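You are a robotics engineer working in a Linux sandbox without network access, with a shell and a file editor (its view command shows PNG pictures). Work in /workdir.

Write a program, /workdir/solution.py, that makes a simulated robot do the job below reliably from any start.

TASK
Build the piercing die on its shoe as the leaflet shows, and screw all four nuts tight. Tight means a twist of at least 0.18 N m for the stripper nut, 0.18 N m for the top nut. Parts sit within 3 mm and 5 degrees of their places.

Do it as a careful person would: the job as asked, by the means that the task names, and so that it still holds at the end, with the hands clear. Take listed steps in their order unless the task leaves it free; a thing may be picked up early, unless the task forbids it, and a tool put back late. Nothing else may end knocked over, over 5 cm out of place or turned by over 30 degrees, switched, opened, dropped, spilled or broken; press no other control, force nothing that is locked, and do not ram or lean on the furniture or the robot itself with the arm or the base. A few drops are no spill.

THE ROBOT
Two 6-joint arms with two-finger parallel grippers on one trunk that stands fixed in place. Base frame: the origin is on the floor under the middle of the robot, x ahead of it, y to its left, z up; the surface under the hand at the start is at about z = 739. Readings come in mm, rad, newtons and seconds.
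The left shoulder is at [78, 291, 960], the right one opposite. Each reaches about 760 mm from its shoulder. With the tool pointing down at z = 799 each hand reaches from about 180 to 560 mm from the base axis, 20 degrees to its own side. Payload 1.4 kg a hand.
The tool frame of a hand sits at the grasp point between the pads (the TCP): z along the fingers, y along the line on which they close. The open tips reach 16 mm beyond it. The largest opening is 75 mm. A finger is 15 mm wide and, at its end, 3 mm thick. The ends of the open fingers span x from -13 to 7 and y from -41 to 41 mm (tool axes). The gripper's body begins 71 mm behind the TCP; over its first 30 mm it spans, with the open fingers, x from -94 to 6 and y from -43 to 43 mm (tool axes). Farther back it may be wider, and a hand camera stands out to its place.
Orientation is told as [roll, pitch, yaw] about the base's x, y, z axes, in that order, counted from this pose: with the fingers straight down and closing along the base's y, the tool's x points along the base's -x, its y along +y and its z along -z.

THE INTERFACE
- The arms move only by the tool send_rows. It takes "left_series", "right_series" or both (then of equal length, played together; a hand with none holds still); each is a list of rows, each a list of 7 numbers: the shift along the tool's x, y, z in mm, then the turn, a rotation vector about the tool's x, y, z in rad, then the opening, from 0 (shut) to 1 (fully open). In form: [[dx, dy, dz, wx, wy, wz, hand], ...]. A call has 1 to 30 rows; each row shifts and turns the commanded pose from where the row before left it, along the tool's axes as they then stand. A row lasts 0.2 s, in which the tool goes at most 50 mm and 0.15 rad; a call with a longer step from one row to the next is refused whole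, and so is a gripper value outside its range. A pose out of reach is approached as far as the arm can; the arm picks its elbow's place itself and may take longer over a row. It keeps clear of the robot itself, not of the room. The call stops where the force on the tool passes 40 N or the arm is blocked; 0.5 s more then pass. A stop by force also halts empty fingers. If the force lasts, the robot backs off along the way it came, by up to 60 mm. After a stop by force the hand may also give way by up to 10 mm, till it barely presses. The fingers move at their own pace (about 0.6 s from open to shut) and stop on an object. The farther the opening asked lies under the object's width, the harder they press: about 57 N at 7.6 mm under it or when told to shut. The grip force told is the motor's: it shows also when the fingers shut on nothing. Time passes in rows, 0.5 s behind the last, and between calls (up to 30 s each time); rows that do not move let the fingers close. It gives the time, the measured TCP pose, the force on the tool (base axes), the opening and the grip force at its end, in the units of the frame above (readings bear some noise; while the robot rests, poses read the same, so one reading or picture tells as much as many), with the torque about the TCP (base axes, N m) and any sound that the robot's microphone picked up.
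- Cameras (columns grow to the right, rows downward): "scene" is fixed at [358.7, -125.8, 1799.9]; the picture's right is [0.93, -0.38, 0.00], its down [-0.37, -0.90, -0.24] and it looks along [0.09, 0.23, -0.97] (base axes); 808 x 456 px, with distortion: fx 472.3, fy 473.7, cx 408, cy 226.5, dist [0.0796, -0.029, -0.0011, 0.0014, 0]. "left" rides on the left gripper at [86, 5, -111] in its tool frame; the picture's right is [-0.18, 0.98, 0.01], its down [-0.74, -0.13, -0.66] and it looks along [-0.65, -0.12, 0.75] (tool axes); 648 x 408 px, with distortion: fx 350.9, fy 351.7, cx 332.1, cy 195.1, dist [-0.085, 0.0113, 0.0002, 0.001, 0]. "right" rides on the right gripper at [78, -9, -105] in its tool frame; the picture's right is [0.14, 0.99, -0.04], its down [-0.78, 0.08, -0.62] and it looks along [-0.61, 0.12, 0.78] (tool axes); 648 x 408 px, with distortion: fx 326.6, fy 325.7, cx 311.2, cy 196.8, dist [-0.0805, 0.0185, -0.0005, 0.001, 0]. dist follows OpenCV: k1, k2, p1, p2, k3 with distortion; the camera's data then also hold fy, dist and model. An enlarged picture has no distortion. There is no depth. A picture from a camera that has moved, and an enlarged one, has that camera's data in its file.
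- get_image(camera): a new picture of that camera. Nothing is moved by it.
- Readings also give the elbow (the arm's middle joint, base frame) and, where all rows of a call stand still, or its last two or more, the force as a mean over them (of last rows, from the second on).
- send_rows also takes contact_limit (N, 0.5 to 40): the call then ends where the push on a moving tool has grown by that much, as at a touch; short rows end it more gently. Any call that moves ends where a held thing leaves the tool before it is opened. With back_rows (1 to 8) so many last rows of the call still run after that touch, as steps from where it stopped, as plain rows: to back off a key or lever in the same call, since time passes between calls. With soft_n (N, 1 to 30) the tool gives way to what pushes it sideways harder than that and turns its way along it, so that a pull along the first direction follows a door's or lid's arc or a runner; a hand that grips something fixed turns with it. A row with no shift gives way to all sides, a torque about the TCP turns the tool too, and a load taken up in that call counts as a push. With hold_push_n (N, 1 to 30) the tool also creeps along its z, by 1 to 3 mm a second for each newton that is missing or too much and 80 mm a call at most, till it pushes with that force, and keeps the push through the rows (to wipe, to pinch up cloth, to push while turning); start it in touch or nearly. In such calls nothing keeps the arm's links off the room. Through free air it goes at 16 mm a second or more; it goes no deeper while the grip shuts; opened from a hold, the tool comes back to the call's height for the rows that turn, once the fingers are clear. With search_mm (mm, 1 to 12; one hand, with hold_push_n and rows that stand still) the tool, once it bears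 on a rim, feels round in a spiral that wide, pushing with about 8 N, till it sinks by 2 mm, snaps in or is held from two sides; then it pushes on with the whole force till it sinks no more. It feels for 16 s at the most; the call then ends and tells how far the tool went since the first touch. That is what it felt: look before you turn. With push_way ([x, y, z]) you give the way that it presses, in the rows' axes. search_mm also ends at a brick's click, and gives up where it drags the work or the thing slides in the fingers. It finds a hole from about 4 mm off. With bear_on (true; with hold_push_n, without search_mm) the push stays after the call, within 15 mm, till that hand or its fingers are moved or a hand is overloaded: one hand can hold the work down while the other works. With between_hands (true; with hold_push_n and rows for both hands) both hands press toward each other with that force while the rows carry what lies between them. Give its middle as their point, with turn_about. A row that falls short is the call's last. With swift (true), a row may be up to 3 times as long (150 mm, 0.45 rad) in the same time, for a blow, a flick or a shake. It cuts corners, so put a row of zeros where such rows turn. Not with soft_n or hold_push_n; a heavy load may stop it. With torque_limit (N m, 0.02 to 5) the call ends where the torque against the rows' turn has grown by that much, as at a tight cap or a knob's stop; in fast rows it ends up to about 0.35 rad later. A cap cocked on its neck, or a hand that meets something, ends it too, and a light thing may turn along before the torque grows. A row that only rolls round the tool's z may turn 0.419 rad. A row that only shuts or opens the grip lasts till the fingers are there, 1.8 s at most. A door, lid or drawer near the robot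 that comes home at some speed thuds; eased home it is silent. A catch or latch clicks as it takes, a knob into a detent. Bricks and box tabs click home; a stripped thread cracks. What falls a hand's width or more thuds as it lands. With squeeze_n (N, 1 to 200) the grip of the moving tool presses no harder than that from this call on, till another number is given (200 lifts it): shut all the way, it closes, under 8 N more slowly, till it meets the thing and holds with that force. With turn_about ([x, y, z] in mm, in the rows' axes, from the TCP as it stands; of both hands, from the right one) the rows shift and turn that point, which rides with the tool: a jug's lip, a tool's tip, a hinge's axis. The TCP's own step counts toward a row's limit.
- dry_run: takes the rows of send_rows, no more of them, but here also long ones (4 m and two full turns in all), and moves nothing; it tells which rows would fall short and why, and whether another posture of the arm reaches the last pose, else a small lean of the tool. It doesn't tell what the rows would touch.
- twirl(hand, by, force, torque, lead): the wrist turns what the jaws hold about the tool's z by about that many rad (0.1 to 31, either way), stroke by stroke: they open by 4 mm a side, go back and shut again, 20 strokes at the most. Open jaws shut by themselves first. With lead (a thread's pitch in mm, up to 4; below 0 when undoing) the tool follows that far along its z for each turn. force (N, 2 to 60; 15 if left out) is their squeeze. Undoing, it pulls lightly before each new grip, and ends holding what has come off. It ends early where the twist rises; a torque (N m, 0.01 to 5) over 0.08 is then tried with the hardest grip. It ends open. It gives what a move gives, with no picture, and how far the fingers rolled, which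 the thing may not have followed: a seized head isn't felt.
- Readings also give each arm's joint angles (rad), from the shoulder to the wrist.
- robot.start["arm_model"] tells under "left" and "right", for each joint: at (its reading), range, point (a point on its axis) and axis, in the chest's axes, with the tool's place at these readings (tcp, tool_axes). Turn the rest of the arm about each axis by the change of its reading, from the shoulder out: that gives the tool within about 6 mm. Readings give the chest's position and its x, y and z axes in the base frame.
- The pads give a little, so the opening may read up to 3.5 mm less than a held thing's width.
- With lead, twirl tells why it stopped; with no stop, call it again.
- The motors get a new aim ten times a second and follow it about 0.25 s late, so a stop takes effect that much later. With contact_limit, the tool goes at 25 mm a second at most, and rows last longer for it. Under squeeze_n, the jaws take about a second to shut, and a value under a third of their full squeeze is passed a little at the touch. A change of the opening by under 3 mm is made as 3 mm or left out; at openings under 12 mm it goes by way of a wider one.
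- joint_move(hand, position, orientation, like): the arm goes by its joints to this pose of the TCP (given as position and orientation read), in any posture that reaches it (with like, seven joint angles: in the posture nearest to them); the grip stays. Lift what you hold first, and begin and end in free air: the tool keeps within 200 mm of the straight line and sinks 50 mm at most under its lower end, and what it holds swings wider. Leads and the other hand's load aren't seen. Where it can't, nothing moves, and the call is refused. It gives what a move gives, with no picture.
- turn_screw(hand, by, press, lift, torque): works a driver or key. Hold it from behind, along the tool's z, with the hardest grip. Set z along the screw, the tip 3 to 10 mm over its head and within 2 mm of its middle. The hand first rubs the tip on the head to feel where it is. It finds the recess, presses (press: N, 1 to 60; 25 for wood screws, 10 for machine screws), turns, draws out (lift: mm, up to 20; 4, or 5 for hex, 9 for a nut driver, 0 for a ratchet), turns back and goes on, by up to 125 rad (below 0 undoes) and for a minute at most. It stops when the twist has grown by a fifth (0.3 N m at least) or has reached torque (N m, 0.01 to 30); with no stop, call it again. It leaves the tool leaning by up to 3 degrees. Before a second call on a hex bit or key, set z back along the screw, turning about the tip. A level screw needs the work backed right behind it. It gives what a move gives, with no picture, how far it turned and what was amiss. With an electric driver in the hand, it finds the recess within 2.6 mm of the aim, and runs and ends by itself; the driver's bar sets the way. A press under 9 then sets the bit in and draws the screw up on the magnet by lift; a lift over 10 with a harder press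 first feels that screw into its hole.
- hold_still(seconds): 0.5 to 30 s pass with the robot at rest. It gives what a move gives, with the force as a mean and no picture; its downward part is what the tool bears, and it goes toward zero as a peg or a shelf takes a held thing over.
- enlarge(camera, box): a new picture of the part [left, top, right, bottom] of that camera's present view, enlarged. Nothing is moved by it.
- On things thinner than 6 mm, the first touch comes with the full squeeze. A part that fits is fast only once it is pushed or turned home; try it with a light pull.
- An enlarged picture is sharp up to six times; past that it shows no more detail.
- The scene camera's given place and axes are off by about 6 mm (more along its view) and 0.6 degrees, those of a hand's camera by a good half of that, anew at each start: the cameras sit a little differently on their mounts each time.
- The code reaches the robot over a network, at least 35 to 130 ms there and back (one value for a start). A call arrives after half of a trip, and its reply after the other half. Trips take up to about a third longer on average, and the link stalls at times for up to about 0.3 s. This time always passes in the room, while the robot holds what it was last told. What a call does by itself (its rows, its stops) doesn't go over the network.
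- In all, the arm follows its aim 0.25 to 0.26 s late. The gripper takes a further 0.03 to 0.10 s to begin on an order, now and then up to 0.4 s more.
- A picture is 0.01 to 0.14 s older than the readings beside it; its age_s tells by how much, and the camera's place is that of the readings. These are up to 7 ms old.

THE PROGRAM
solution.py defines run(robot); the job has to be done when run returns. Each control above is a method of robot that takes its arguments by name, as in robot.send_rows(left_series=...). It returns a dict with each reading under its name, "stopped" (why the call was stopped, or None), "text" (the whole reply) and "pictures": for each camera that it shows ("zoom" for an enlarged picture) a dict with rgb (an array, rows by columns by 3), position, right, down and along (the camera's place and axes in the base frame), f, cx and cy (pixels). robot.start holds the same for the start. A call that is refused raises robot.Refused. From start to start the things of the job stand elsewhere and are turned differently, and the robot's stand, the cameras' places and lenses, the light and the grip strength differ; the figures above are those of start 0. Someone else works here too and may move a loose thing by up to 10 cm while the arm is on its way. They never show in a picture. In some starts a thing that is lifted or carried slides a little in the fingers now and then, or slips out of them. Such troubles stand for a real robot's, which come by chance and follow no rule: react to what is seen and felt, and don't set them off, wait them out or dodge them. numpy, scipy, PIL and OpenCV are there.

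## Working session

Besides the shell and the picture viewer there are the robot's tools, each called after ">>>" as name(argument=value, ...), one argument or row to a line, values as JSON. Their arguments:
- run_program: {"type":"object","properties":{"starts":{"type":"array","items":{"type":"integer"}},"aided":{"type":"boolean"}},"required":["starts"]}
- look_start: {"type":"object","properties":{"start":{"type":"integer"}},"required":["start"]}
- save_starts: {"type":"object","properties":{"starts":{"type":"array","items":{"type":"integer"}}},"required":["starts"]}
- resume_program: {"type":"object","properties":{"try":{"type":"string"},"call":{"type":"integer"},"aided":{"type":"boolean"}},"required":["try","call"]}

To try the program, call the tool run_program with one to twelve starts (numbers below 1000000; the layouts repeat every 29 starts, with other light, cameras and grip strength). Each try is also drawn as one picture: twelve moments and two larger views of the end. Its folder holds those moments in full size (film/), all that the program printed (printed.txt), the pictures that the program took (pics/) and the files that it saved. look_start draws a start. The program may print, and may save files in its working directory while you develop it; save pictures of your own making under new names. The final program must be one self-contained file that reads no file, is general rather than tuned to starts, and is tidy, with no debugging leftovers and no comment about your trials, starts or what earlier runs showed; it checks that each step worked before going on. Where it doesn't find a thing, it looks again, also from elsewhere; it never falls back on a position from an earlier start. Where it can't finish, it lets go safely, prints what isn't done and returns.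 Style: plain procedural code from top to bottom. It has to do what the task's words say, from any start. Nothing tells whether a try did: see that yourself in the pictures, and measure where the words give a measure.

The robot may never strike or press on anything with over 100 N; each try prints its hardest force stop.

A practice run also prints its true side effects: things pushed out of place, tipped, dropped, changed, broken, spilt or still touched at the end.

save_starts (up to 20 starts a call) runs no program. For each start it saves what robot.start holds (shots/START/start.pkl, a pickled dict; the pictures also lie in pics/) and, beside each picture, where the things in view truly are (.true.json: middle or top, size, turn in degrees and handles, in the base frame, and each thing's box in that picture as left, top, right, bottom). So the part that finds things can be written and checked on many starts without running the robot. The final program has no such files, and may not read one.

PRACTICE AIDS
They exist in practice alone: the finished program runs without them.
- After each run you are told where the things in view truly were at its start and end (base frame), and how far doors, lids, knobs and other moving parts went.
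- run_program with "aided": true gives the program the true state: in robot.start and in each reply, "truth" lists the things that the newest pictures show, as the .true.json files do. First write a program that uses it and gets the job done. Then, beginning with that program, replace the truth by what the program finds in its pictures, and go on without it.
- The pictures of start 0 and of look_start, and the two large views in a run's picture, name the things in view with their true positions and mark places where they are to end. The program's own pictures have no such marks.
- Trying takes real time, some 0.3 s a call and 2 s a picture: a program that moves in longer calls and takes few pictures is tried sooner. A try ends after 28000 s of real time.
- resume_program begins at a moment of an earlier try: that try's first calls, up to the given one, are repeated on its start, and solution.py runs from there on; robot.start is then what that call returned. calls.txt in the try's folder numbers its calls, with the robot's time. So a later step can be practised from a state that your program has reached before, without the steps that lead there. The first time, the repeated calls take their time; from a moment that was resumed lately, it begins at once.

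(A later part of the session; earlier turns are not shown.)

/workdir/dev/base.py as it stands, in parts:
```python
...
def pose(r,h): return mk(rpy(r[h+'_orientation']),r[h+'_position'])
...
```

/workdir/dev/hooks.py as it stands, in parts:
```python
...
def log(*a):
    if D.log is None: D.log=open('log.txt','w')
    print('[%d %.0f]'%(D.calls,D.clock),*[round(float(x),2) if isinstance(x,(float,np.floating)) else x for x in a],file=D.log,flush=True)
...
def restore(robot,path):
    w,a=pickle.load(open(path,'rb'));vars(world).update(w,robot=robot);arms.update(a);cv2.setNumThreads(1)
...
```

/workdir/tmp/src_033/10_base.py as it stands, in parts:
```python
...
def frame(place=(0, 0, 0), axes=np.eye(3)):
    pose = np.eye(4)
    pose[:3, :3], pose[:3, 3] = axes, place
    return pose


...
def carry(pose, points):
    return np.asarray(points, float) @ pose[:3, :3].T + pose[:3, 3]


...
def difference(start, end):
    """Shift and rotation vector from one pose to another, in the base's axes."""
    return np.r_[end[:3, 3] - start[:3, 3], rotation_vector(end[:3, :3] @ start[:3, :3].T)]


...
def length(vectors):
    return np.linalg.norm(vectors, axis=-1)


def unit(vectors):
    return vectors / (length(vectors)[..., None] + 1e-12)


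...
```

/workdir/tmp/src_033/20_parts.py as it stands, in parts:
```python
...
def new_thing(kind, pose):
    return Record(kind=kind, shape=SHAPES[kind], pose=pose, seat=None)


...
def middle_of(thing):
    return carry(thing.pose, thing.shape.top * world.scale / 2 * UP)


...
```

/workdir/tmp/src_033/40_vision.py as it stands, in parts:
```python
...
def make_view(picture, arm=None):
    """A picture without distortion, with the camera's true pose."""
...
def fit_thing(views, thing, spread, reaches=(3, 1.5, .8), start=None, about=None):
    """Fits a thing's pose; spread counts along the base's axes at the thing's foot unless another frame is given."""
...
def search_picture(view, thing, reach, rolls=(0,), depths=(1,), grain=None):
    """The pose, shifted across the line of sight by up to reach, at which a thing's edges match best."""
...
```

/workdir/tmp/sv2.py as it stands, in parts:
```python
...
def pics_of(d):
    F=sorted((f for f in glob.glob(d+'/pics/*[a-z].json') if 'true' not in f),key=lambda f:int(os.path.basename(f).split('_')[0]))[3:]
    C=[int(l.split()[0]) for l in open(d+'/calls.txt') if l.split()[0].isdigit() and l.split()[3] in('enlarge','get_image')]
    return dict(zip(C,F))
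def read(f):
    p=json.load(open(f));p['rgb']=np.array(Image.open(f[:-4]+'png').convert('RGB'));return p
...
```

```bash
cd /workdir && cat src/55_survey.py
```

```text
# ---------------------------------------------------------- finding things

PLAN_GRAIN = 1.25


def plan_of(view):
    """The view's edges as seen from straight above, as if all lay on the bench, and the plan's corner."""
    if 'plan' not in view.levels:
        eye = view.pose[:3, 3]
        coarse = 4 * PLAN_GRAIN
        grid = lambda xs, ys: np.stack(np.broadcast_arrays(xs[None, :], ys[:, None], world.table), -1)
        xs, ys = np.arange(100, 900, coarse), np.arange(-700, 700, coarse)
        points = grid(xs, ys)
        seen = length(points - eye) < 2 * (eye[2] - world.table)
        seen[seen] = in_sight(view, points[seen])
        column, row, width, height = cv2.boundingRect(seen.astype(np.uint8))
        seen = np.kron(cv2.erode(seen.astype(np.uint8), None)[row:row + height, column:column + width], np.ones((4, 4), np.float32))
        corner = np.array([xs[column], ys[row]]) - 1.5 * PLAN_GRAIN
        points = grid(*(start + PLAN_GRAIN * np.arange(4 * count) for start, count in zip(corner, (width, height))))
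        blur = int(np.clip(.6 * PLAN_GRAIN * view.lens[0, 0] / (eye[2] - world.table), 1, 4))
        image = sample(smoothed(view, blur), pixels(view.lens, carry(inverse(view.pose), points)))
        view.levels['plan'] = edge_field(image) * seen[..., None], corner
    return view.levels['plan']


def resting(form, lean):
    """The pose of a shape that stands (0), lies (a quarter turn) or is upside down (a half) on level 0."""
    pose = frame(axes=rotation([0, lean, 0])) @ frame(-form.top * world.scale / 2 * UP)
    return shifted(pose, (form.solids[:, 2].max() * abs(np.sin(lean)) + form.top / 2 * abs(np.cos(lean))) * world.scale * UP)


def peaks(scores, count, apart):
    """Rows and columns of the highest scores that lie some cells apart."""
    found = []
    while len(found) < count and scores.max() > .1:
        row, column = np.unravel_index(scores.argmax(), scores.shape)
        cv2.circle(scores, (int(column), int(row)), apart, 0, -1)
        found.append((row, column))
    return found


def match_face(view, form, lean, level, count):
    """The poses on a level at which the outline of a shape's upper face matches a view best."""
    field, corner = plan_of(view)
    eye, rest = view.pose[:3, 3], resting(form, lean)
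    points, ways = model_edges(form, carry(inverse(rest), 1e4 * UP), .5)
    points, ways = carry(rest, points * world.scale), ways @ rest[:3, :3].T
    face = abs(ways[:, 2]) < .8
    height = np.median(points[face, 2])
    face &= abs(points[:, 2] - height) < 3.5
    zoom = (eye[2] - world.table) / (eye[2] - level - height)
    grain = max(PLAN_GRAIN, zoom * length(points[face, :2]).max() / 20)
    field = cv2.resize(field, None, fx=PLAN_GRAIN / grain, fy=PLAN_GRAIN / grain, interpolation=cv2.INTER_AREA)
    field = np.pad(cv2.GaussianBlur(field, (0, 0), .7), ((21, 21), (21, 21), (0, 0)))
    yaws = [0.] if form.circular and abs(np.sin(lean)) < .1 else np.arange(56 if lean else 28) * np.pi / 28
    scores = []
    for yaw in yaws:
        axes = rotation(yaw * UP)[:2].T
        columns, rows = np.round(points[face] @ axes * zoom / grain + 21).astype(int).T
        template = np.zeros((43, 43, 2), np.float32)
        np.add.at(template, (rows, columns), -doubled(ways[face] @ axes) / face.sum())
        scores.append(cv2.matchTemplate(field, template, cv2.TM_CCORR))
    turns, poses = np.argmax(scores, 0), []
    for row, column in peaks(np.max(scores, 0) * grain / PLAN_GRAIN, count, 8):
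        place = corner + (np.array([column, row]) + .5) * grain - PLAN_GRAIN / 2
        poses.append(upright(np.r_[eye[:2] + (place - eye[:2]) / zoom, level], yaws[turns[row, column]]) @ rest)
    return poses


def match_post(view, form, level, count):
    """The poses on a level at which a tall round shape matches a view best, sought on rings round the camera."""
    field, corner = plan_of(view)
    field = cv2.GaussianBlur(field, (0, 0), 1.2)
    eye = view.pose[:3, 3]
    turns = np.exp(1j * (np.arctan2(view.pose[1, 2], view.pose[0, 2]) + np.arange(-2, 2, .008))).astype(np.complex64)
    radii = np.arange(0, 1.5 * (eye[2] - level), 2.5)
    flat = lambda points: (points[:, 0] + 1j * points[:, 1]) * (eye[2] - world.table) / (eye[2] - points[:, 2])
    scores = []
    for ring, radius in enumerate(radii):
        if ring % 10 == 0:
            points, ways = model_edges(form, np.array([-radius - 12, 0, eye[2] - level]) / world.scale, 6)
        at = points * world.scale + [radius, 0, level]
        places = (np.outer(flat(at), turns) + complex(*(eye[:2] - corner))) / PLAN_GRAIN
        edges = sample(field, np.dstack([places.real, places.imag])).view(np.complex64)[..., 0]
        scores.append(-(np.exp(-2j * np.angle(flat(at + .01 * ways) - flat(at))) @ edges / turns ** 2).real / len(at))
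    places = [radii[row] * turns[column] for row, column in peaks(np.array(scores), count, 7)]
    return [frame([eye[0] + place.real, eye[1] + place.imag, level]) for place in places]


def tint_of(view, thing):
    """How much redder than green, and greener than blue, a thing is."""
    colours = colours_of(view, thing)
    if colours is None:
        return np.ones(2)
    red, green, blue = (colours / view.grey).T
    return np.median(np.array([red - green, green - blue]) / (red + green + blue + 20), 1)


def appraise(view, edges, thing, sway):
    """Fits a proposed thing to a view, and notes how well it agrees (worth) and how large it seems (size)."""
    thing.worth, thing.size = 0, 1
    (low, high), tint = TINTS[thing.shape.material], tint_of(view, thing)
    if np.any((tint < low) | (tint > high)):
        return
    if max(thing.shape.radius, thing.shape.top) > 30:
        thing.pose = at_height(search_picture(edges, thing, 16, grain=1.5), view, thing.pose[2, 3])
    spread, reaches = ([4, 4, .3], (4, 2, 1)) if edges is view else ([10, 10, 10], (7, 5, 3, 2))
    fit = fit_thing([edges], thing, spread + [sway, sway, .06], reaches)
    if fit.share > .5 and fit.count > 40:
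        thing.pose, thing.worth = at_height(fit.pose, view, thing.pose[2, 3]), (fit.share - .45) ** 2 * fit.count
        if thing.shape.material == 'brass':
            free = fit_thing([edges], thing, [30, 30, 30, .01, .01, .02], (1.5, 1))
            thing.size = length(fit.pose[:3, 3] - view.pose[:3, 3]) / length(free.pose[:3, 3] - view.pose[:3, 3])


def at_height(pose, view, height):
    """The pose moved to a height along a view's line of sight."""
    sight = pose[:3, 3] - view.pose[:3, 3]
    return shifted(pose, sight * (height - pose[2, 3]) / sight[2])


def proposals(view, kind, rests, sway=.01):
    """Things of a kind that a view may show in any of the rests (lean and height)."""
    form, found = SHAPES[kind], []
    edges = red_outline(view, 1.2 * (view.pose[2, 3] - world.table)) if form.material == 'red' else view
    for lean, height in rests:
        post = form.top > 3 * form.radius and not lean
        for pose in match_post(edges, form, height, 4) if post else match_face(edges, form, lean, height, 8):
            found.append(new_thing(kind, pose))
            appraise(view, edges, found[-1], sway)
    return [thing for thing in found if thing.worth > .3]


def merged(found):
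    """The things of the right size that the proposals amount to, the surest first."""
    things = []
    for thing in sorted(found, key=lambda thing: -thing.worth):
        for other in things:
            shift = middle_of(thing) - middle_of(other)
            if length(shift) < 15 and abs(shift[2]) < 5 and abs(lean_of(thing.pose) - lean_of(other.pose)) < .5:
                other.worth += thing.worth
                other.pose = shifted(other.pose, shift * thing.worth / other.worth)
                other.size += (thing.size - other.size) * thing.worth / other.worth
                break
        else:
            things.append(Record(**vars(thing)))
    return sorted((thing for thing in things if .93 < thing.size < 1.04), key=lambda thing: -thing.worth)


def view_over(place, height=165., tilt=0., arm=None, turn=0.):
    """Takes a hand to where its camera sees a place, with about that tilt and turned by about that much either way."""
    arm = arm or min(arms.values(), key=lambda arm: length(place - SHOULDERS[arm.hand]))
    poses = np.array([upright(place, yaw) for yaw in YAWS])[:, None] @ [viewpoint(arm, np.zeros(3), 0, tilt, height) for tilt in TILTS]
    ahead = .5 * bearing(arm, place) if place[0] > 330 else -1.3 * np.sign(SHOULDERS[arm.hand][1])
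    turns = abs(wrapped(YAWS - (yaw_of(arm.pose) if turn else ahead)))
    costs = pose_costs(arm, poses, 0, 0, obstacles(arm.held)) + 8 * (turns[:, None] - turn) ** 2 + 15 * (TILTS - tilt) ** 2
    park(other_arm(arm))
    if np.isinf(costs).all():
        goal = viewpoint(arm, place, bearing(arm, place), .8, height + 40)
    else:
        goal = poses[np.unravel_index(costs.argmin(), costs.shape)]
    arm.grip = 0.
    travel(arm, goal)
    return arm


def bench_places(shift):
    xs = np.arange(300, 640, 110) + shift
    return [np.array([x, y + shift, world.table]) for y, order in ((-360, 1), (-90, -1), (90, 1), (360, -1)) for x in xs[::order]]


def places_round(place):
    """Where to look for something that was at a place: there, round it, and then all over the bench."""
    near = [place] + [place + 130 * way for way in PRISM_FACES[:16:3]]
    return [np.r_[np.clip(spot[:2], [230, -520], [680, 520]), world.table] for spot in near] + bench_places(0)


def move_die(base, pose):
    shoe = pose @ inverse(base.seat)
    for thing in fitted():
        thing.pose = shoe @ thing.seat


def match_die(view, base):
    """Seeks the die in a view by the part that the next one goes on; tells whether it is there."""
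    start, fits = base.pose, []
    for error in (-.06, 0, .06):
        for pose in match_face(view, base.shape, 0, start[2, 3] + error * (view.pose[2, 3] - start[2, 3]), 3):
            move_die(base, upright(pose[:3, 3], yaw_of(start) + wrapped(yaw_of(pose) - yaw_of(start), np.pi)))
            fits.append(fit_thing([view], base, [20, 20, 20, .05, .05, .06], (8, 4, 2, 1)))
    best = max((fit for fit in fits if fit.count > 100), key=lambda fit: (fit.share - .5) * fit.count, default=None)
    seen = best is not None and best.share > .56
    move_die(base, level(at_height(best.pose, view, start[2, 3])) if seen else start)
    return seen


def find_die(base, arm=None):
    for place in places_round(base.pose[:3, 3]):
        with suppress(Unfinished):
            if match_die(whole_view(view_over(place, 200, arm=arm)), base):
                return
    raise Unfinished('the %s is not to be seen' % base.kind)


def shoe_in_scene():
    """Seeks the shoe with the scene camera; tells whether it shows."""
    scene = make_view(world.robot.start['pictures']['scene'])
    places = pixels(scene.lens, carry(inverse(scene.pose), [(x, y, world.table) for x in (200, 680) for y in (-280, 300)]))
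    box = np.clip(np.r_[places.min(0), places.max(0)], 0, scene.rgb.shape[1::-1] * 2).astype(int)
    return match_die(make_view(world.robot.enlarge(camera='scene', box=box.tolist())['pictures']['zoom']), world.shoe)


def get_bearings():
    """Finds the shoe and calibrates both arms on it, anew if it has been moved meanwhile."""
    for attempt in range(3):
        for arm in arms.values():
            park(arm)
        if attempt == 2 or not shoe_in_scene():
            find_die(world.shoe)
        before, world.sightings = world.shoe.pose, []
        if all(calibrate(arm) for arm in arms.values()):
            measured, world.shoe.pose = world.shoe.pose, before
            if attempt == 2 or not shoe_in_scene() or length(difference(before, world.shoe.pose)[:2]) < 8:
                world.shoe.pose = measured
                return
    raise Unfinished('the cameras on the hands do not make out the shoe')


def lacking(kind):
    return next(len(step.places) for step in STEPS if step.kind == kind) - len(loose(kind) + fitted(kind))


def level_under(place):
    """The height of the highest known thing at a place, else that of the bench."""
    covers = [cover_of(thing) for thing in world.things]
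    return max([world.table] + [pose[2, 3] + solids[0, 6] for pose, solids in covers if beside(carry(inverse(pose), place), solids[0]) < 2])


def take_note(kind, thing):
    """Enters a thing in the list; a rack is entered together with the parts in it, the stripper plate with its stand."""
    if kind in RACKS:
        world.things += [new_thing(kind, thing.pose @ frame([x, 0, PERCHES[kind] * world.scale])) for x in solids_of(thing)[1:3, 0]]
        thing = new_thing('rack', thing.pose)
    elif kind in PERCHES:
        world.things.append(new_thing('stand', shifted(thing.pose, (world.table - thing.pose[2, 3]) * UP)))
    world.things.append(thing)


def survey():
    """Finds the parts in views of the whole bench. Of things that look alike, those of the right size count."""
    found = {step.kind: [] for step in STEPS}
    for shift in (0, -55):
        world.things = [world.shoe]
        for place in bench_places(shift):
            with suppress(Unfinished):
                view = whole_view(view_over(place))
                for kind in found:
                    perch = 0 if kind in RACKS else PERCHES.get(kind, 0)
                    found[kind] += proposals(view, RACKS.get(kind, kind), [(0, world.table + perch * world.scale)])
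        entries = [(kind, thing) for kind in found for thing in merged(found[kind])]
        for kind, thing in sorted(entries, key=lambda entry: max(entry[1].size - .98, 0) / .012 - np.log(entry[1].worth)):
            thing.pose = level(thing.pose)
            if thing.worth > 8 and all(level_under(thing.pose[:3, 3] + 7 * way) == world.table for way in PRISM_FACES[::4]):
                if lacking(kind):
                    take_note(kind, thing)
                elif kind.endswith('nut'):
                    thing.kind = 'stranger'
                    world.things.append(thing)
        if not any(lacking(step.kind) for step in STEPS):
            break
    places = [thing.pose[:3, 3] for thing in world.things if thing.kind != 'stranger']
    world.bench = (places @ PRISM_FACES[:16].T).max(0)


def lying_about(view, kind, place, lost, sway):
    """Things of a kind, not known yet, that a view shows in any rest on the bench or on the things near a place."""
    form = SHAPES[kind]
    leans = np.array([0, 1, 2])[:3 if kind.endswith('nut') else 2 if form.waist else 1] * np.pi / 2
    perch = world.table + PERCHES.get(kind, 0) * world.scale
    heights = {level_under(place + [x, y, 0]) for x in range(-60, 61, 15) for y in range(-60, 61, 15)} | {world.table, perch}
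    heights = {round((height - world.table) / 6): height for height in sorted(heights, reverse=True)}.values()
    things = []
    for thing in merged(proposals(view, kind, [(lean, height) for lean in leans for height in heights], sway)):
        middle, foot = middle_of(thing), box_corners(thing)[:, 2].min()
        perched = kind in PERCHES and lean_of(thing.pose) < .2 and abs(foot - perch) < 4
        supported = abs(foot - level_under(middle)) < 6 + 20 * sway or perched and (not lost or length(middle - middle_of(lost)) < 130)
        if supported and all(length(middle - middle_of(other)) > 18 for other in world.things if other.shape is form):
            things.append(thing)
    return things


def settled(thing):
    """The thing, set exactly on the face on which it nearly rests."""
    rest = upright((0, 0, 0), yaw_of(thing.pose)) @ resting(thing.shape, round(2 * lean_of(thing.pose) / np.pi) * np.pi / 2)
    turn = difference(thing.pose, rest)[3:]
    if length(turn) < .1:
        thing.pose = turned(thing.pose, turn, middle_of(thing))
    return thing


def seek(kind, lost):
    """Looks for a part, first where it was lost, and makes sure of it by a close look from another side."""
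    for place in places_round(middle_of(lost or world.shoe)):
        with suppress(Unfinished):
            for guess in lying_about(whole_view(view_over(place)), kind, place, lost, .01)[:2]:
                middle = middle_of(guess)
                arm = view_over(middle, 60 + top_of(guess) - middle[2], .3, turn=.7)
                for thing in lying_about(look(arm, box_corners(guess, 25)), kind, middle, lost, .1)[:1]:
                    if thing.worth > 4 and length(middle_of(thing) - middle) < 20:
                        world.things.append(settled(thing))
                        return
    raise Unfinished('a %s is not to be found' % kind)
```

```bash
cd /workdir && cat > tmp/kn.py <<'E'
exec(open('/workdir/tmp/sv2.py').read())
def coarse(view,dist,grain,blur=0):
    if not grain: return view
    s=min(1,dist/view.lens[0,0]/grain)
    rgb=cv2.resize(view.rgb,None,fx=s,fy=s,interpolation=cv2.INTER_AREA)
    if blur: rgb=cv2.GaussianBlur(rgb,(0,0),blur)
    lens=view.lens*[[s],[s],[1]];lens[:2,2]+=(s-1)/2
    return Record(**{**vars(view),'rgb':rgb,'lens':lens,'levels':{}})
def cases(pat,key,maxn=6):
    for d in sorted(glob.glob(pat)):
        if not os.path.exists(d+'/state_survey.pkl'): continue
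        restore(None,d+'/state_survey.pkl');world.things=[]
        P=pics_of(d);C=sorted({int(c) for c in re.findall(r'\[(\d+) \d+\] +'+key,open(d+'/log.txt').read())})
        for c in C[::max(1,len(C)//maxn)][:maxn]:
            if c in P: yield d,c,make_view(read(P[c]))
if __name__=='__main__':
  R=[];out=[]
  for d,c,v in cases('/workdir/runs/033_*',r'fit \[\d+\] stripper nut'):
    best=None
    for dist in (125,135,147,160,175,190):
        t=new_thing('stripper nut',frame(carry(v.pose,[0,0,dist])-7*UP));w=coarse(v,dist,.6)
        f=fit_thing([w],t,[20,20,20,.03,.03,.1],start=search_picture(w,t,15))
        if not best or f.share>best.share: best=f
    t.pose=best.pose;dist=length(middle_of(t)-v.pose[:3,3]);s=unit(middle_of(t)-v.pose[:3,3]);row=[]
    for g,b in ((0,0),(.3,0),(.45,0),(.6,0),(.75,0),(.45,.7)):
        f=fit_thing([coarse(v,dist,g,b)],t,[20,20,20,.003,.003,.1]);e=difference(t.pose,f.pose)[:3];row+=[f.share,e@s,length(e-(e@s)*s)]
    R.append(row);out.append((d,c,t.pose));print(d[-7:],c,'%.0f'%dist,np.array(row))
  R=np.array(R);print(np.median(R,0));print(R.std(0));pickle.dump(out,open('/workdir/tmp/kn.pkl','wb'))
E
python3 tmp/kn.py
```

```text
_start0 351 125 [ 0.19 -4.17  1.33  0.    0.    0.    0.    0.    0.    0.    0.    0.    0.    0.    0.    0.    0.    0.  ]
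_start0 353 137 [0.22 4.93 0.54 0.12 5.68 0.5  0.21 4.79 0.53 0.25 2.65 0.12 0.33 4.34 0.09 0.2  5.96 0.1 ]
_start0 355 157 [ 0.41 -1.17  0.12  0.5   0.21  0.05  0.67  1.62  0.07  0.8   1.08  0.08  0.82  0.5   0.07  0.68  2.04  0.09]
_start0 359 160 [ 0.51 -1.17  0.05  0.55 -0.71  0.07  0.74 -0.69  0.06  0.79  0.04  0.05  0.8   0.65  0.    0.72 -0.47  0.05]
_start0 362 156 [0.48 2.71 0.05 0.5  3.28 0.11 0.69 1.73 0.04 0.77 4.35 0.11 0.81 2.83 0.04 0.68 2.48 0.04]
_start0 365 156 [ 0.46  2.7   0.02  0.5   1.65  0.06  0.7  -0.55  0.02  0.78  0.2   0.02  0.79  2.39  0.03  0.71 -1.24  0.04]
_start1 438 127 [ 0.16  1.38  0.53  0.16  3.01  0.47  0.2  -0.39  0.09  0.22 -1.37  0.13  0.26 -0.17  0.05  0.2   1.09  0.1 ]
start12 304 158 [ 0.11  5.85  0.85  0.15  6.5   0.83  0.23  0.61  0.19  0.3  -0.9   0.1   0.33  1.27  0.08  0.25  0.1   0.07]
start12 307 163 [ 0.29 -1.31  0.11  0.34 -0.88  0.04  0.61 -0.72  0.07  0.74 -0.05  0.02  0.79  0.06  0.03  0.62 -0.29  0.03]
start19 330 150 [ 0.12  8.01  0.65  0.19  7.97  0.77  0.27  8.95  0.91  0.29 10.43  0.97  0.28  8.09  0.77  0.27 12.05  1.07]
start19 332 151 [ 0.38 -1.99  0.15  0.52 -0.27  0.02  0.76  0.04  0.05  0.82  0.01  0.04  0.84  0.04  0.02  0.76  0.27  0.03]
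_start3 427 120 [  0.11  -7.44   0.9    0.13  -8.61   1.04   0.16  -8.58   1.01   0.21  -9.23   1.09   0.22 -10.37   1.19   0.16  -8.78   0.97]
_start3 429 147 [0.41 0.27 0.03 0.56 0.98 0.03 0.77 0.46 0.03 0.89 0.2  0.01 0.9  0.01 0.04 0.81 0.43 0.01]
_start3 431 142 [ 0.43 -2.    0.12  0.47 -0.83  0.06  0.73 -0.35  0.03  0.83 -0.23  0.03  0.87 -0.17  0.04  0.75 -0.08  0.01]
_start3 434 142 [ 0.4   0.88  0.04  0.47 -0.64  0.11  0.66  1.93  0.05  0.8   1.67  0.04  0.88  2.36  0.06  0.69  1.31  0.  ]
_start3 437 137 [ 0.37  2.9   0.07  0.45  3.37  0.13  0.65  3.93  0.12  0.74 -2.15  0.1   0.75  0.07  0.13  0.66 -0.98  0.12]
_start3 440 137 [ 0.38  2.72  0.09  0.46  2.88  0.08  0.66  0.78  0.1   0.78 -0.54  0.11  0.77 -0.79  0.15  0.68 -1.7   0.11]
_start5 326 128 [ 0.16  2.31  0.3   0.1   0.92  0.25  0.16 -0.2   0.24  0.16 -1.05  0.04  0.17 -3.81  0.35  0.14  0.06  0.25]
_start5 330 150 [ 0.47 -0.54  0.13  0.54 -0.5   0.05  0.77 -0.45  0.05  0.85 -0.28  0.05  0.87 -0.    0.03  0.76 -0.32  0.04]
_start5 336 150 [ 0.41 -0.14  0.1   0.49 -0.2   0.07  0.67 -0.1   0.02  0.71  0.28  0.04  0.71  0.89  0.08  0.65 -0.19  0.02]
_start5 342 151 [ 0.47 -0.41  0.09  0.5  -0.42  0.07  0.65 -0.18  0.06  0.67  0.01  0.02  0.71 -0.08  0.04  0.6  -0.12  0.04]
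_start5 605 159 [ 0.14  0.11  0.2   0.12  0.36  0.09  0.17  3.18  0.22  0.18  3.16  0.45  0.21  6.45  0.54  0.16 12.47  0.91]
_start5 609 149 [ 0.45 -0.19  0.07  0.56  0.45  0.02  0.81  0.33  0.03  0.91  0.11  0.01  0.9  -0.07  0.06  0.84  0.28  0.01]
_start9 382 140 [ 0.08  0.82  0.46  0.07 -1.    0.52  0.11  0.55  0.1   0.16 -0.36  0.1   0.15 -0.98  0.08  0.11 -0.66  0.17]
_start9 387 142 [ 0.4   0.07  0.12  0.41 -0.24  0.07  0.65 -0.46  0.07  0.76 -0.19  0.02  0.83 -0.07  0.01  0.65 -0.45  0.02]
_start9 394 141 [ 0.49 -0.25  0.12  0.47 -0.05  0.1   0.63 -0.22  0.06  0.73 -0.1   0.03  0.74  0.26  0.03  0.62 -0.1   0.02]
_start9 401 142 [ 0.51 -1.75  0.33  0.42 -1.51  0.23  0.58 -0.65  0.12  0.68 -0.    0.01  0.71  0.46  0.01  0.55  0.03  0.07]
_start9 408 141 [ 0.43 -0.64  0.16  0.44 -0.28  0.06  0.61 -0.29  0.02  0.69  0.08  0.01  0.71  0.24  0.1   0.59  0.01  0.03]
_start9 490 150 [ 0.39 -0.27  0.07  0.49  0.07  0.07  0.74  0.25  0.08  0.88  0.02  0.03  0.94 -0.04  0.02  0.77  0.05  0.04]
[ 0.4  -0.14  0.12  0.46  0.    0.07  0.65  0.    0.07  0.74  0.01  0.04  0.75  0.06  0.05  0.65  0.01  0.04]
[0.14 2.91 0.31 0.18 2.92 0.27 0.25 2.68 0.24 0.28 2.88 0.26 0.28 3.02 0.26 0.25 3.78 0.29]
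```

```bash
cd /workdir && awk '/CHECKPOINT survey/{n++} n>=1' runs/033_start17/log.txt | awk '/SEEK/{c++} c<2' | grep -vE "lying|cand" | head -90 | cut -c1-150; ls runs/033_start17 runs/033_start17/film
```

```text
[103 156] CHECKPOINT survey call 103
[103 156] FIT die button 12
[103 156] GRIP die button(345,119,-0.0 y-0 l0) right cost 6.42 take (343,115,748 y60 t30) give (569,12,765 y46 t30)
[104 161]    travel left (270,430,952 y29 t9) miss [-1.5 -0.4 -0.2 -0.1  0.  -0. ]
[105 166]    travel right (343,115,783 y60 t30) miss [-1.4  0.7  1.6 -0.3  0.1  1.1]
[106 166]    fit [35] die button share 0.69 103 d [ 3.7  -1.02 -1.81  0.    0.    0.  ]
[106 166]    fit [36] die button share 0.68 103 d [ 3.7  -1.02 -1.81  0.    0.    0.  ]
[106 166]    fit [37] die button share 0.68 103 d [ 3.7  -1.02 -1.82  0.    0.    0.  ]
[108 169]    steer 2 [ 0.7 -0.4 -1.8  0.3  0.1 -0.6]
[109 169]    fit [38] die button share 0.76 104 d [-2.47 -0.12  1.67  0.    0.    0.  ]
[111 171]    steer 2 [0.2 0.3 0.2 0.2 0.1 0.1]
[112 171]    fit [39] die button share 0.79 103 d [ 0.49 -1.21 -0.21  0.    0.    0.  ]
[113 172]    steer 1 [ 0.7  0.5 -0.8 -0.1 -0.1  0.2]
[114 174]   gripped 19.0 of 20.01 die button(347,117,-0.3 y-0 l0)
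[116 176]    fit [40] die button share 0.9 75 d [-0.39  0.13  0.08 -0.1   0.61 -0.  ]
[117 178]   ! send_rows stopped in row 6 (right hand): the held thing left the tool; the commanded pose is now the measured one {'heard': 'thud, thud'
[117 178] RAISE travel Missing die button at play 111
[117 178] SEEK die button die button(374,116,76.6 y-2 l0)
[118 183]    travel right (270,-430,952 y-29 t9) miss [-0.1  1.3 -0.5 -0.1 -0.1 -1. ]
[119 186]    travel left (367,138,887 y-20 t0) miss [-2.4  1.7 -3.7  0.3  0.3 -0.4]
[121 190]    travel left (478,139,887 y-10 t5) miss [ 0.9  0.5 -1.5  0.4 -0.1 -0.2]
[123 194]    travel left (409,254,887 y-0 t0) miss [ 1.6  0.6 -1.5  0.1 -0.  -0.3]
[125 199]    travel left (289,242,887 y-70 t5) miss [-2.9 -0.2 -0.8  0.3  0.2 -0.1]
[127 202]    travel left (269,84,887 y-80 t0) miss [-1.6  0.3 -0.1  0.4 -0.2 -0.2]
[129 207]    travel left (270,430,952 y29 t9) miss [-1.3  0.3  0.2  0.1 -0.2 -0. ]
[130 210]    travel right (339,-42,887 y20 t10) miss [-2.2 -1.5 -1.3  0.1  0.   0.4]
[132 215]    travel right (270,-430,952 y-29 t9) miss [-0.3  1.3 -0.9  0.1 -0.2  0.3]
[133 218]    travel left (452,93,887 y-10 t10) miss [ 0.8 -2.3 -0.7 -0.3 -0.3  0.1]
[135 223]    travel left (270,430,952 y29 t9) miss [-2.9  0.1 -0.2 -0.1  0.3  0. ]
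[136 227]    travel right (309,-376,887 y70 t0) miss [-0.6 -0.5 -0.1  0.3 -0.1 -0.1]
[138 231]    travel right (399,-374,887 y-0 t0) miss [-0.9  0.6 -0.9  0.1  0.   0.3]
[140 234]    travel right (476,-367,887 y-10 t10) miss [-0.4  1.2  0.   0.1 -0.2  0. ]
[142 236]    travel right (550,-362,887 y-10 t20) miss [-0.3 -0.9  0.8 -0.   0.  -0. ]
[144 239]    travel right (535,-124,887 y10 t25) miss [-0.8  0.2 -1.4 -0.2  0.2  0.3]
[146 243]    travel right (481,-112,887 y10 t10) miss [ 0.7 -0.1 -1.1 -0.1 -0.1  0.1]
[148 248]    travel right (386,-109,887 y10 t5) miss [-0.5  2.3 -2.2  0.1 -0.   0.2]
[150 252]    travel right (449,-105,813 y-30 t20) miss [-0.8  0.7 -0.2  0.2  0.2 -0. ]
[152 257]    travel right (309,-106,887 y70 t0) miss [ 1.5 -1.6  0.4 -0.2  0.1 -0. ]
[154 262]    travel right (270,-430,952 y-29 t9) miss [-0.1  0.   0.1  0.  -0.1  0.2]
[155 267]    travel left (313,122,887 y-80 t5) miss [-1.3  0.7  0.   0.1  0.2  0.2]
[157 270]    travel left (403,112,887 y-20 t0) miss [ 0.8  0.8 -0.   0.2  0.  -0.1]
[159 274]    travel left (478,116,887 y-10 t10) miss [ 0.2 -0.7 -0.1  0.2 -0.2 -0. ]
[161 278]    travel left (552,124,887 y-10 t20) miss [ 0.   1.6 -1.4  0.2  0.4  0.1]
[163 283]    travel left (548,380,887 y-0 t20) miss [ 0.2  1.6 -1.   0.1  0.  -0.2]
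[165 285]    travel left (488,373,887 y10 t5) miss [ 1.2  0.5  0.4 -0.1 -0.4  0.1]
[167 288]    travel left (396,378,887 y-0 t0) miss [ 0.5  0.4 -1.2 -0.2  0.  -0.1]
[169 293]    travel left (312,379,887 y-70 t0) miss [ 1.1 -1.2  0.6 -0.  -0.1  0.1]
[170 293] RAISE seek Unfinished a die button is not to be found at seek 313
runs/033_start17:
calls.txt
dbg
film
film.png
log.txt
pics
printed.txt
solution.py
state_survey.pkl

runs/033_start17/film:
00_0s.png
01_25s.png
02_68s.png
03_98s.png
04_127s.png
05_166s.png
06_236s.png
07_301s.png
08_381s.png
09_475s.png
10_651s.png
11_729s.png
```

```bash
cd /workdir && cat src/30_arm.py; grep -H "left the tool" runs/*/log.txt | cut -c1-170
```

```text
# -------------------------------------------------------------------- arms
# Joints: swing, shoulder, elbow (0 when straight), wrist pitch, wrist sway, wrist roll.
# The readings come from the motors; arm.offset is what the true joints have more than they.

SHOULDERS = {'left': np.array([60., 300., 960.]), 'right': np.array([60., -300., 960.])}
SHOULDER_OFFSET, UPPER_ARM, FOREARM, WRIST_LINK, ELBOW_BEND = 20., 264., 252.3, 73.8, .2399
WRIST_IN_TOOL = np.array([-44., 0., -166.4])
LOWEST = np.array([-2.5, -1.5, .25, -1.52, -1.5, -2.04])
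HIGHEST = np.array([2.5, 2.0, 2.75, 1.52, 1.5, 2.04])
JOINT_LAG = np.array([.0012, .0035, .001, .007, .008, .0095])
FULL_OPENING = 75.
TIP = np.array([1., 0., 16.])


def joints_of(hand, poses):
    """Inverse kinematics, also of stacked poses; out of reach the elbow comes out as 0."""
    x, y, z, place = (poses[..., :3, i] for i in range(4))
    wrist = place + WRIST_IN_TOOL[0] * x + WRIST_IN_TOOL[2] * z - SHOULDERS[hand]
    swing = np.arctan2(wrist[..., 1], wrist[..., 0])
    cos, sin = np.cos(swing), np.sin(swing)
    x_side, y_side, z_side = (axis[..., 1] * cos - axis[..., 0] * sin for axis in (x, y, z))
    pitch = np.arctan2(z[..., 0] * cos + z[..., 1] * sin, z[..., 2]) % (2 * np.pi)
    out = np.hypot(wrist[..., 0], wrist[..., 1]) - SHOULDER_OFFSET - WRIST_LINK * np.sin(pitch)
    high = wrist[..., 2] - WRIST_LINK * np.cos(pitch)
    elbow = np.arccos(np.clip((out ** 2 + high ** 2 - UPPER_ARM ** 2 - FOREARM ** 2) / (2 * UPPER_ARM * FOREARM), -1, 1))
    shoulder = np.arctan2(out, high) - np.arctan2(FOREARM * np.sin(elbow), UPPER_ARM + FOREARM * np.cos(elbow))
    return np.stack([swing, shoulder, elbow, pitch - shoulder - elbow - ELBOW_BEND,
                     np.arcsin(np.clip(z_side, -1, 1)), np.arctan2(-x_side, y_side)], -1)


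def kinematics(hand, joints):
    """The tool's pose at these joint angles, and its Jacobian."""
    swing, shoulder, elbow, bend, sway, roll = joints
    ahead, side = np.array([np.cos(swing), np.sin(swing), 0]), np.array([-np.sin(swing), np.cos(swing), 0])
    points = [SHOULDERS[hand], SHOULDERS[hand] + SHOULDER_OFFSET * ahead]
    for link, angle in ((UPPER_ARM, shoulder), (FOREARM, shoulder + elbow), (WRIST_LINK, shoulder + elbow + ELBOW_BEND + bend)):
        along = np.sin(angle) * ahead + np.cos(angle) * UP
        points.append(points[-1] + link * along)
    across = np.cos(angle) * ahead - np.sin(angle) * UP
    z = np.cos(sway) * along + np.sin(sway) * side
    level = np.cos(sway) * side - np.sin(sway) * along
    axes = np.array([np.cos(roll) * across - np.sin(roll) * level, np.cos(roll) * level + np.sin(roll) * across, z]).T
    pose = frame(points[-1] - axes @ WRIST_IN_TOOL, axes)
    hinges = np.array([UP, side, side, side, -across, -z])
    return pose, np.hstack([np.cross(hinges, pose[:3, 3] - np.array(points + points[-1:])), hinges]).T


def joint_range(arm):
    """The true joint angles within which both they and the readings keep to the limits."""
    return LOWEST + np.maximum(arm.offset, 0), HIGHEST + np.minimum(arm.offset, 0)


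def joint_margin(arm, poses):
    """How far the joint nearest to its limit is from it; for the elbow, 150 mm of reach count as 1."""
    joints, (low, high) = joints_of(arm.hand, poses), joint_range(arm)
    return np.minimum(np.minimum(joints - low, high - joints).min(-1), .43 * (joints[..., 2] ** 2 - low[2] ** 2))


def motor_pose(arm, pose):
    return kinematics(arm.hand, joints_of(arm.hand, pose) - arm.offset)[0]


def true_pose(arm, reading):
    return kinematics(arm.hand, joints_of(arm.hand, reading) + arm.offset)[0]


def take_readings(reply):
    for hand, arm in arms.items():
        roll, pitch, yaw = reply[hand + '_orientation']
        axes = rotation([0, 0, yaw]) @ rotation([0, pitch, 0]) @ rotation([roll, 0, 0]) @ np.diag([-1., 1., -1.])
        arm.reading = frame(reply[hand + '_position'], axes)
        arm.pose = true_pose(arm, arm.reading)
        arm.opening = reply[hand + '_opening']
        arm.force = np.array(reply.get(hand + '_mean force', reply[hand + '_contact_force']))
        arm.torque = np.array(reply[hand + '_ft_torque'])
        if arm.held:
            arm.held.pose = arm.pose @ arm.hold


def row_to(arm, command):
    """The row that takes the robot's commanded pose to this one, in the tenths of a mm that it counts in."""
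    step = inverse(arm.command) @ command
    row = np.r_[step[:3, 3].round(1), rotation_vector(step).round(5), arm.grip / FULL_OPENING]
    arm.command = arm.command @ frame(row[:3], rotation(row[3:6]))
    return row.tolist()


def play(arm, poses, rest=1, **limits):
    """Sends a row for each of these true poses, leading each joint by its friction, and then rows of rest."""
    joints = joints_of(arm.hand, arm.reading)
    rows = []
    for pose in poses:
        wanted = joints_of(arm.hand, pose) - arm.offset
        wanted += JOINT_LAG * np.clip((wanted - joints) / .001, -1, 1)
        joints = np.clip(joints, wanted - JOINT_LAG, wanted + JOINT_LAG)
        start = arm.command
        move = difference(start, kinematics(arm.hand, wanted)[0])
        count = 1 + int(max(length(move[:3]) / 49, length(move[3:]) / .149) / (3 if limits.get('swift') else 1))
        rows += [row_to(arm, stepped(start, move * (i + 1) / count)) for i in range(count)]
        arm.aim = pose
    rows += [row_to(arm, arm.command)] * rest
    for first in range(0, len(rows), 30):
        reply = world.robot.send_rows(**{arm.hand + '_series': rows[first:first + 30]}, **limits)
        take_readings(reply)
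        if reply['stopped'] or any('out of reach' in key for key in reply):
            arm.command, arm.aim = arm.reading, arm.pose
            break
    if arm.held and (arm.opening < .5 * arm.width or 'left the tool' in str(reply['stopped'])):
        thing, arm.held = arm.held, None
        raise Missing(thing)
    return reply


def gentle(count):
    """Shares of a way, row by row, with a gentle start and end."""
    speeds = np.minimum(1, .4 * np.minimum(np.arange(count) + 1, count - np.arange(count)))
    return np.cumsum(speeds) / speeds.sum()


def paced(path, step, turn):
    """Poses along a path of poses, at most a step and a turn apart."""
    moves = np.array([difference(a, b) for a, b in zip(path, path[1:])])
    marks = np.r_[0, np.cumsum(np.maximum(length(moves[:, :3]) / step, length(moves[:, 3:]) / turn) + 1e-9)]
    places = np.interp(gentle(int(np.ceil(marks[-1] + min(marks[-1], 1.5)))) * marks[-1], marks, np.arange(len(path)))
    legs = np.minimum(places.astype(int), len(moves) - 1)
    return [stepped(path[leg], moves[leg] * (place - leg)) for leg, place in zip(legs, places)]


def glide(arm, goal, step=15., rest=1, **limits):
    """Moves the aim in a straight line."""
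    return play(arm, paced([arm.aim, goal], step, .13), rest, **limits)


def set_grip(arm, opening, rest=3, **limits):
    arm.grip = float(np.clip(opening, 0, FULL_OPENING))
    play(arm, [], rest, **limits)


def within_reach(arm, pose):
    """The pose, pitched forward and drawn in as far as the joints ask for."""
    ahead = unit((pose[:3, 3] - SHOULDERS[arm.hand]) * [1, 1, 0])
    low, high = joint_range(arm)
    for _ in range(60):
        joints = joints_of(arm.hand, pose)
        if joints[2] > low[2] and joints[3] < high[3]:
            break
        pose = shifted(turned(pose, .015 * np.cross(ahead, UP)), -.5 * ahead)
    return kinematics(arm.hand, np.clip(joints, low, high))[0]


def travel(arm, goal):
    """Moves to a goal over everything that stands on the bench: up, across and down."""
    goal = within_reach(arm, goal)
    for _ in range(3):
        play(arm, paced(free_path(arm, goal), 20 if arm.held else 40, .13))
        if length(difference(arm.pose, goal)[:3]) < 14:
            arm.command = stepped(arm.command, difference(arm.aim, arm.pose) * .3)
            return
        arm.aim = arm.pose
    raise Unfinished('the %s arm is held up on its way' % arm.hand)


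def free_path(arm, goal):
    ends = (within_reach(arm, arm.aim), goal)
    for height in np.arange(min(end[2, 3] for end in ends), world.table + 330, 20):
        columns = [[end] + [within_reach(arm, shifted(end, rise * UP))
                            for rise in np.arange(height - end[2, 3], 0, -20)[::-1]] for end in ends]
        first, last = (joints_of(arm.hand, column[-1]) for column in columns)
        across = [kinematics(arm.hand, joints)[0] for joints in np.linspace(first, last, 3 + int(abs(last - first).max() / .06))]
        across = [within_reach(arm, shifted(pose, max(0, height - pose[2, 3]) * UP)) for pose in across]
        room = clearance(np.array(across), body_points(arm), obstacles(arm.held))
        away = np.min([length(np.array(across)[:, :3, 3] - end[:3, 3]) for end in ends], 0)
        if np.all(room > np.minimum(25, .5 * away - 2)):
            break
    return [arm.aim] + columns[0] + across[1:-1] + columns[1][::-1]


# -------------------------------------------------------------- collisions

# Sections of a finger: z, x of its front edge, thickness; its back is flat.
FINGER = np.array([[16, -4, 3.4], [6, -13, 5.2], [-11, -26, 8.2], [-54, -52, 25.5], [-71, -60, 25.5]])
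FINGER_BACK = 6.5
TRUNK = np.array([slab(380, 940, 0, 0, 832)] + [rod(x, y, 156, 0, 1000) for x, y, _ in SHOULDERS.values()])


def hand_points(arm, opening, grain=3.):
    """Balls (x, y, z, radius) that cover the hand, in the tool's frame."""
    balls = []
    for z in np.r_[np.arange(16, -20, -.8 * grain), np.arange(-20, -70, -2 * grain)]:
        front, thick = (np.interp(-z, -FINGER[:, 0], FINGER[:, i]) for i in (1, 2))
        corners = np.array([(front, 0), (front, thick), (FINGER_BACK, thick), (FINGER_BACK, 0)])
        rim = [point for a, b in zip(corners, corners[1:])
               for point in np.linspace(a, b, 1 + int(length(b - a) / grain / (1.4 if z > -20 else 3)), endpoint=False)]
        balls += [(x, side * (opening / 2 + y), z, 0) for x, y in rim + [corners[-1]] for side in (1, -1)]
    balls += [(x, y, -76, 13) for x in (-80, -55, -30, -5) for y in (-36, -18, 0, 18, 36)]
    balls += [(-44, y, -112, 12) for y in (-90, -70, 70, 90)]
    eye = arm.mount[:3, 3] - 10 * arm.mount[:3, 2]
    balls += [(*eye, 30), (45, 0, -125, 24), (-44, 0, -120, 52), (*WRIST_IN_TOOL, 50)]
    return np.array(balls, float)


def body_points(arm):
    """Balls that cover the hand and what it holds."""
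    balls = hand_points(arm, max(arm.opening, arm.grip), 8)
    if arm.held:
        long, wide, _, _, top = solids_of(arm.held)[0, 2:7]
        faces = [(x, y, z) for x in np.linspace(-long, long, 7) for y in (-wide, 0, wide) for z in (0, top / 2, top)]
        balls = np.vstack([balls, np.c_[carry(arm.hold, faces), np.zeros(len(faces))]])
    return balls


def cover_of(thing):
    """A level pose and solids in its frame that cover a thing."""
    if lean_of(thing.pose) < .2:
        return level(thing.pose), solids_of(thing)
    pose = upright(middle_of(thing), yaw_of(thing.pose))
    long, wide, top = carry(inverse(pose), box_corners(thing)).max(0)
    return pose, np.array([slab(2 * long, 2 * wide, 0, 0, top)])


def beside(points, solid):
    """How far points lie outside a solid's outline."""
    x, y, long, wide, radius = solid[:5]
    past = abs(points[..., :2] - [x, y]) - [long - radius, wide - radius]
    return length(np.maximum(past, 0)) + np.minimum(past.max(-1), 0) - radius


def clearance(poses, balls, things, bench=True):
    """Least distance of the balls, at each of the tool's poses, from the trunk, the things and all that is under them."""
    points = (balls[:, :3] @ poses[:, :3, :3].transpose(0, 2, 1) + poses[:, None, :3, 3]).astype(np.float32)
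    radii = np.broadcast_to(balls[:, 3], points.shape[:2])
    room = points[..., 2] - world.table - radii if bench else np.full(radii.shape, 30.)
    for pose, solids in [(frame(), TRUNK)] + [cover_of(thing) for thing in things]:
        near = points[..., 2] - radii < pose[2, 3] + solids[:, 6].max() + 30
        extent = abs(pose[:2, :2]) @ (abs(solids[:, :2]) + solids[:, 2:4]).max(0)
        for axis in (0, 1):
            near &= abs(points[..., axis] - pose[axis, 3]) - radii < extent[axis] + 30
        if near.any():
            local = carry(inverse(pose), points[near])
            gap = room[near]
            for solid in solids:
                flat, high = beside(local, solid), local[:, 2] - solid[6]
                outside = np.hypot(np.maximum(flat, 0), np.maximum(high, 0))
                gap = np.minimum(gap, outside + np.minimum(np.maximum(flat, high), 0) - radii[near])
            room[near] = gap
    return room.min(1)
runs/030_start17/log.txt:[104 128]   ! send_rows stopped in row 9 (left hand): the held thing left the tool; the commanded pose is now the measured one {'stopped in row 9
runs/030_start17/log.txt:[229 269]   ! send_rows stopped in row 7 (left hand): the held thing left the tool; the commanded pose is now the measured one {'heard': 'thud', 
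runs/030_start3/log.txt:[104 128]   ! send_rows stopped in row 10 (left hand): the held thing left the tool; the commanded pose is now the measured one {'stopped in row 1
runs/032_start1/log.txt:[1285 1513]   ! send_rows stopped in row 9 (left hand): the held thing left the tool; the commanded pose is now the measured one {'stopped in row 
runs/032_start12/log.txt:[841 869]   ! send_rows stopped in row 6 (right hand): the held thing left the tool; the commanded pose is now the measured one {'stopped in row 
runs/032_start3/log.txt:[228 292]   ! send_rows stopped in row 7 (right hand): the held thing left the tool; the commanded pose is now the measured one {'stopped in row 7
runs/032_start3/log.txt:[323 411]   ! send_rows stopped in row 9 (left hand): the held thing left the tool; the commanded pose is now the measured one {'stopped in row 9 
runs/032_start3/log.txt:[357 453]   ! send_rows stopped in row 10 (left hand): the held thing left the tool; the commanded pose is now the measured one {'stopped in row 1
runs/033_start1/log.txt:[253 339]   ! send_rows stopped in row 2 (right hand): the held thing left the tool; the commanded pose is now the measured one {'stopped in row 2
runs/033_start17/log.txt:[117 178]   ! send_rows stopped in row 6 (right hand): the held thing left the tool; the commanded pose is now the measured one {'heard': 'thud, 
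runs/033_start5/log.txt:[613 833]   ! send_rows stopped in row 1 (left hand): the held thing left the tool; the commanded pose is now the measured one {'stopped in row 1 
```

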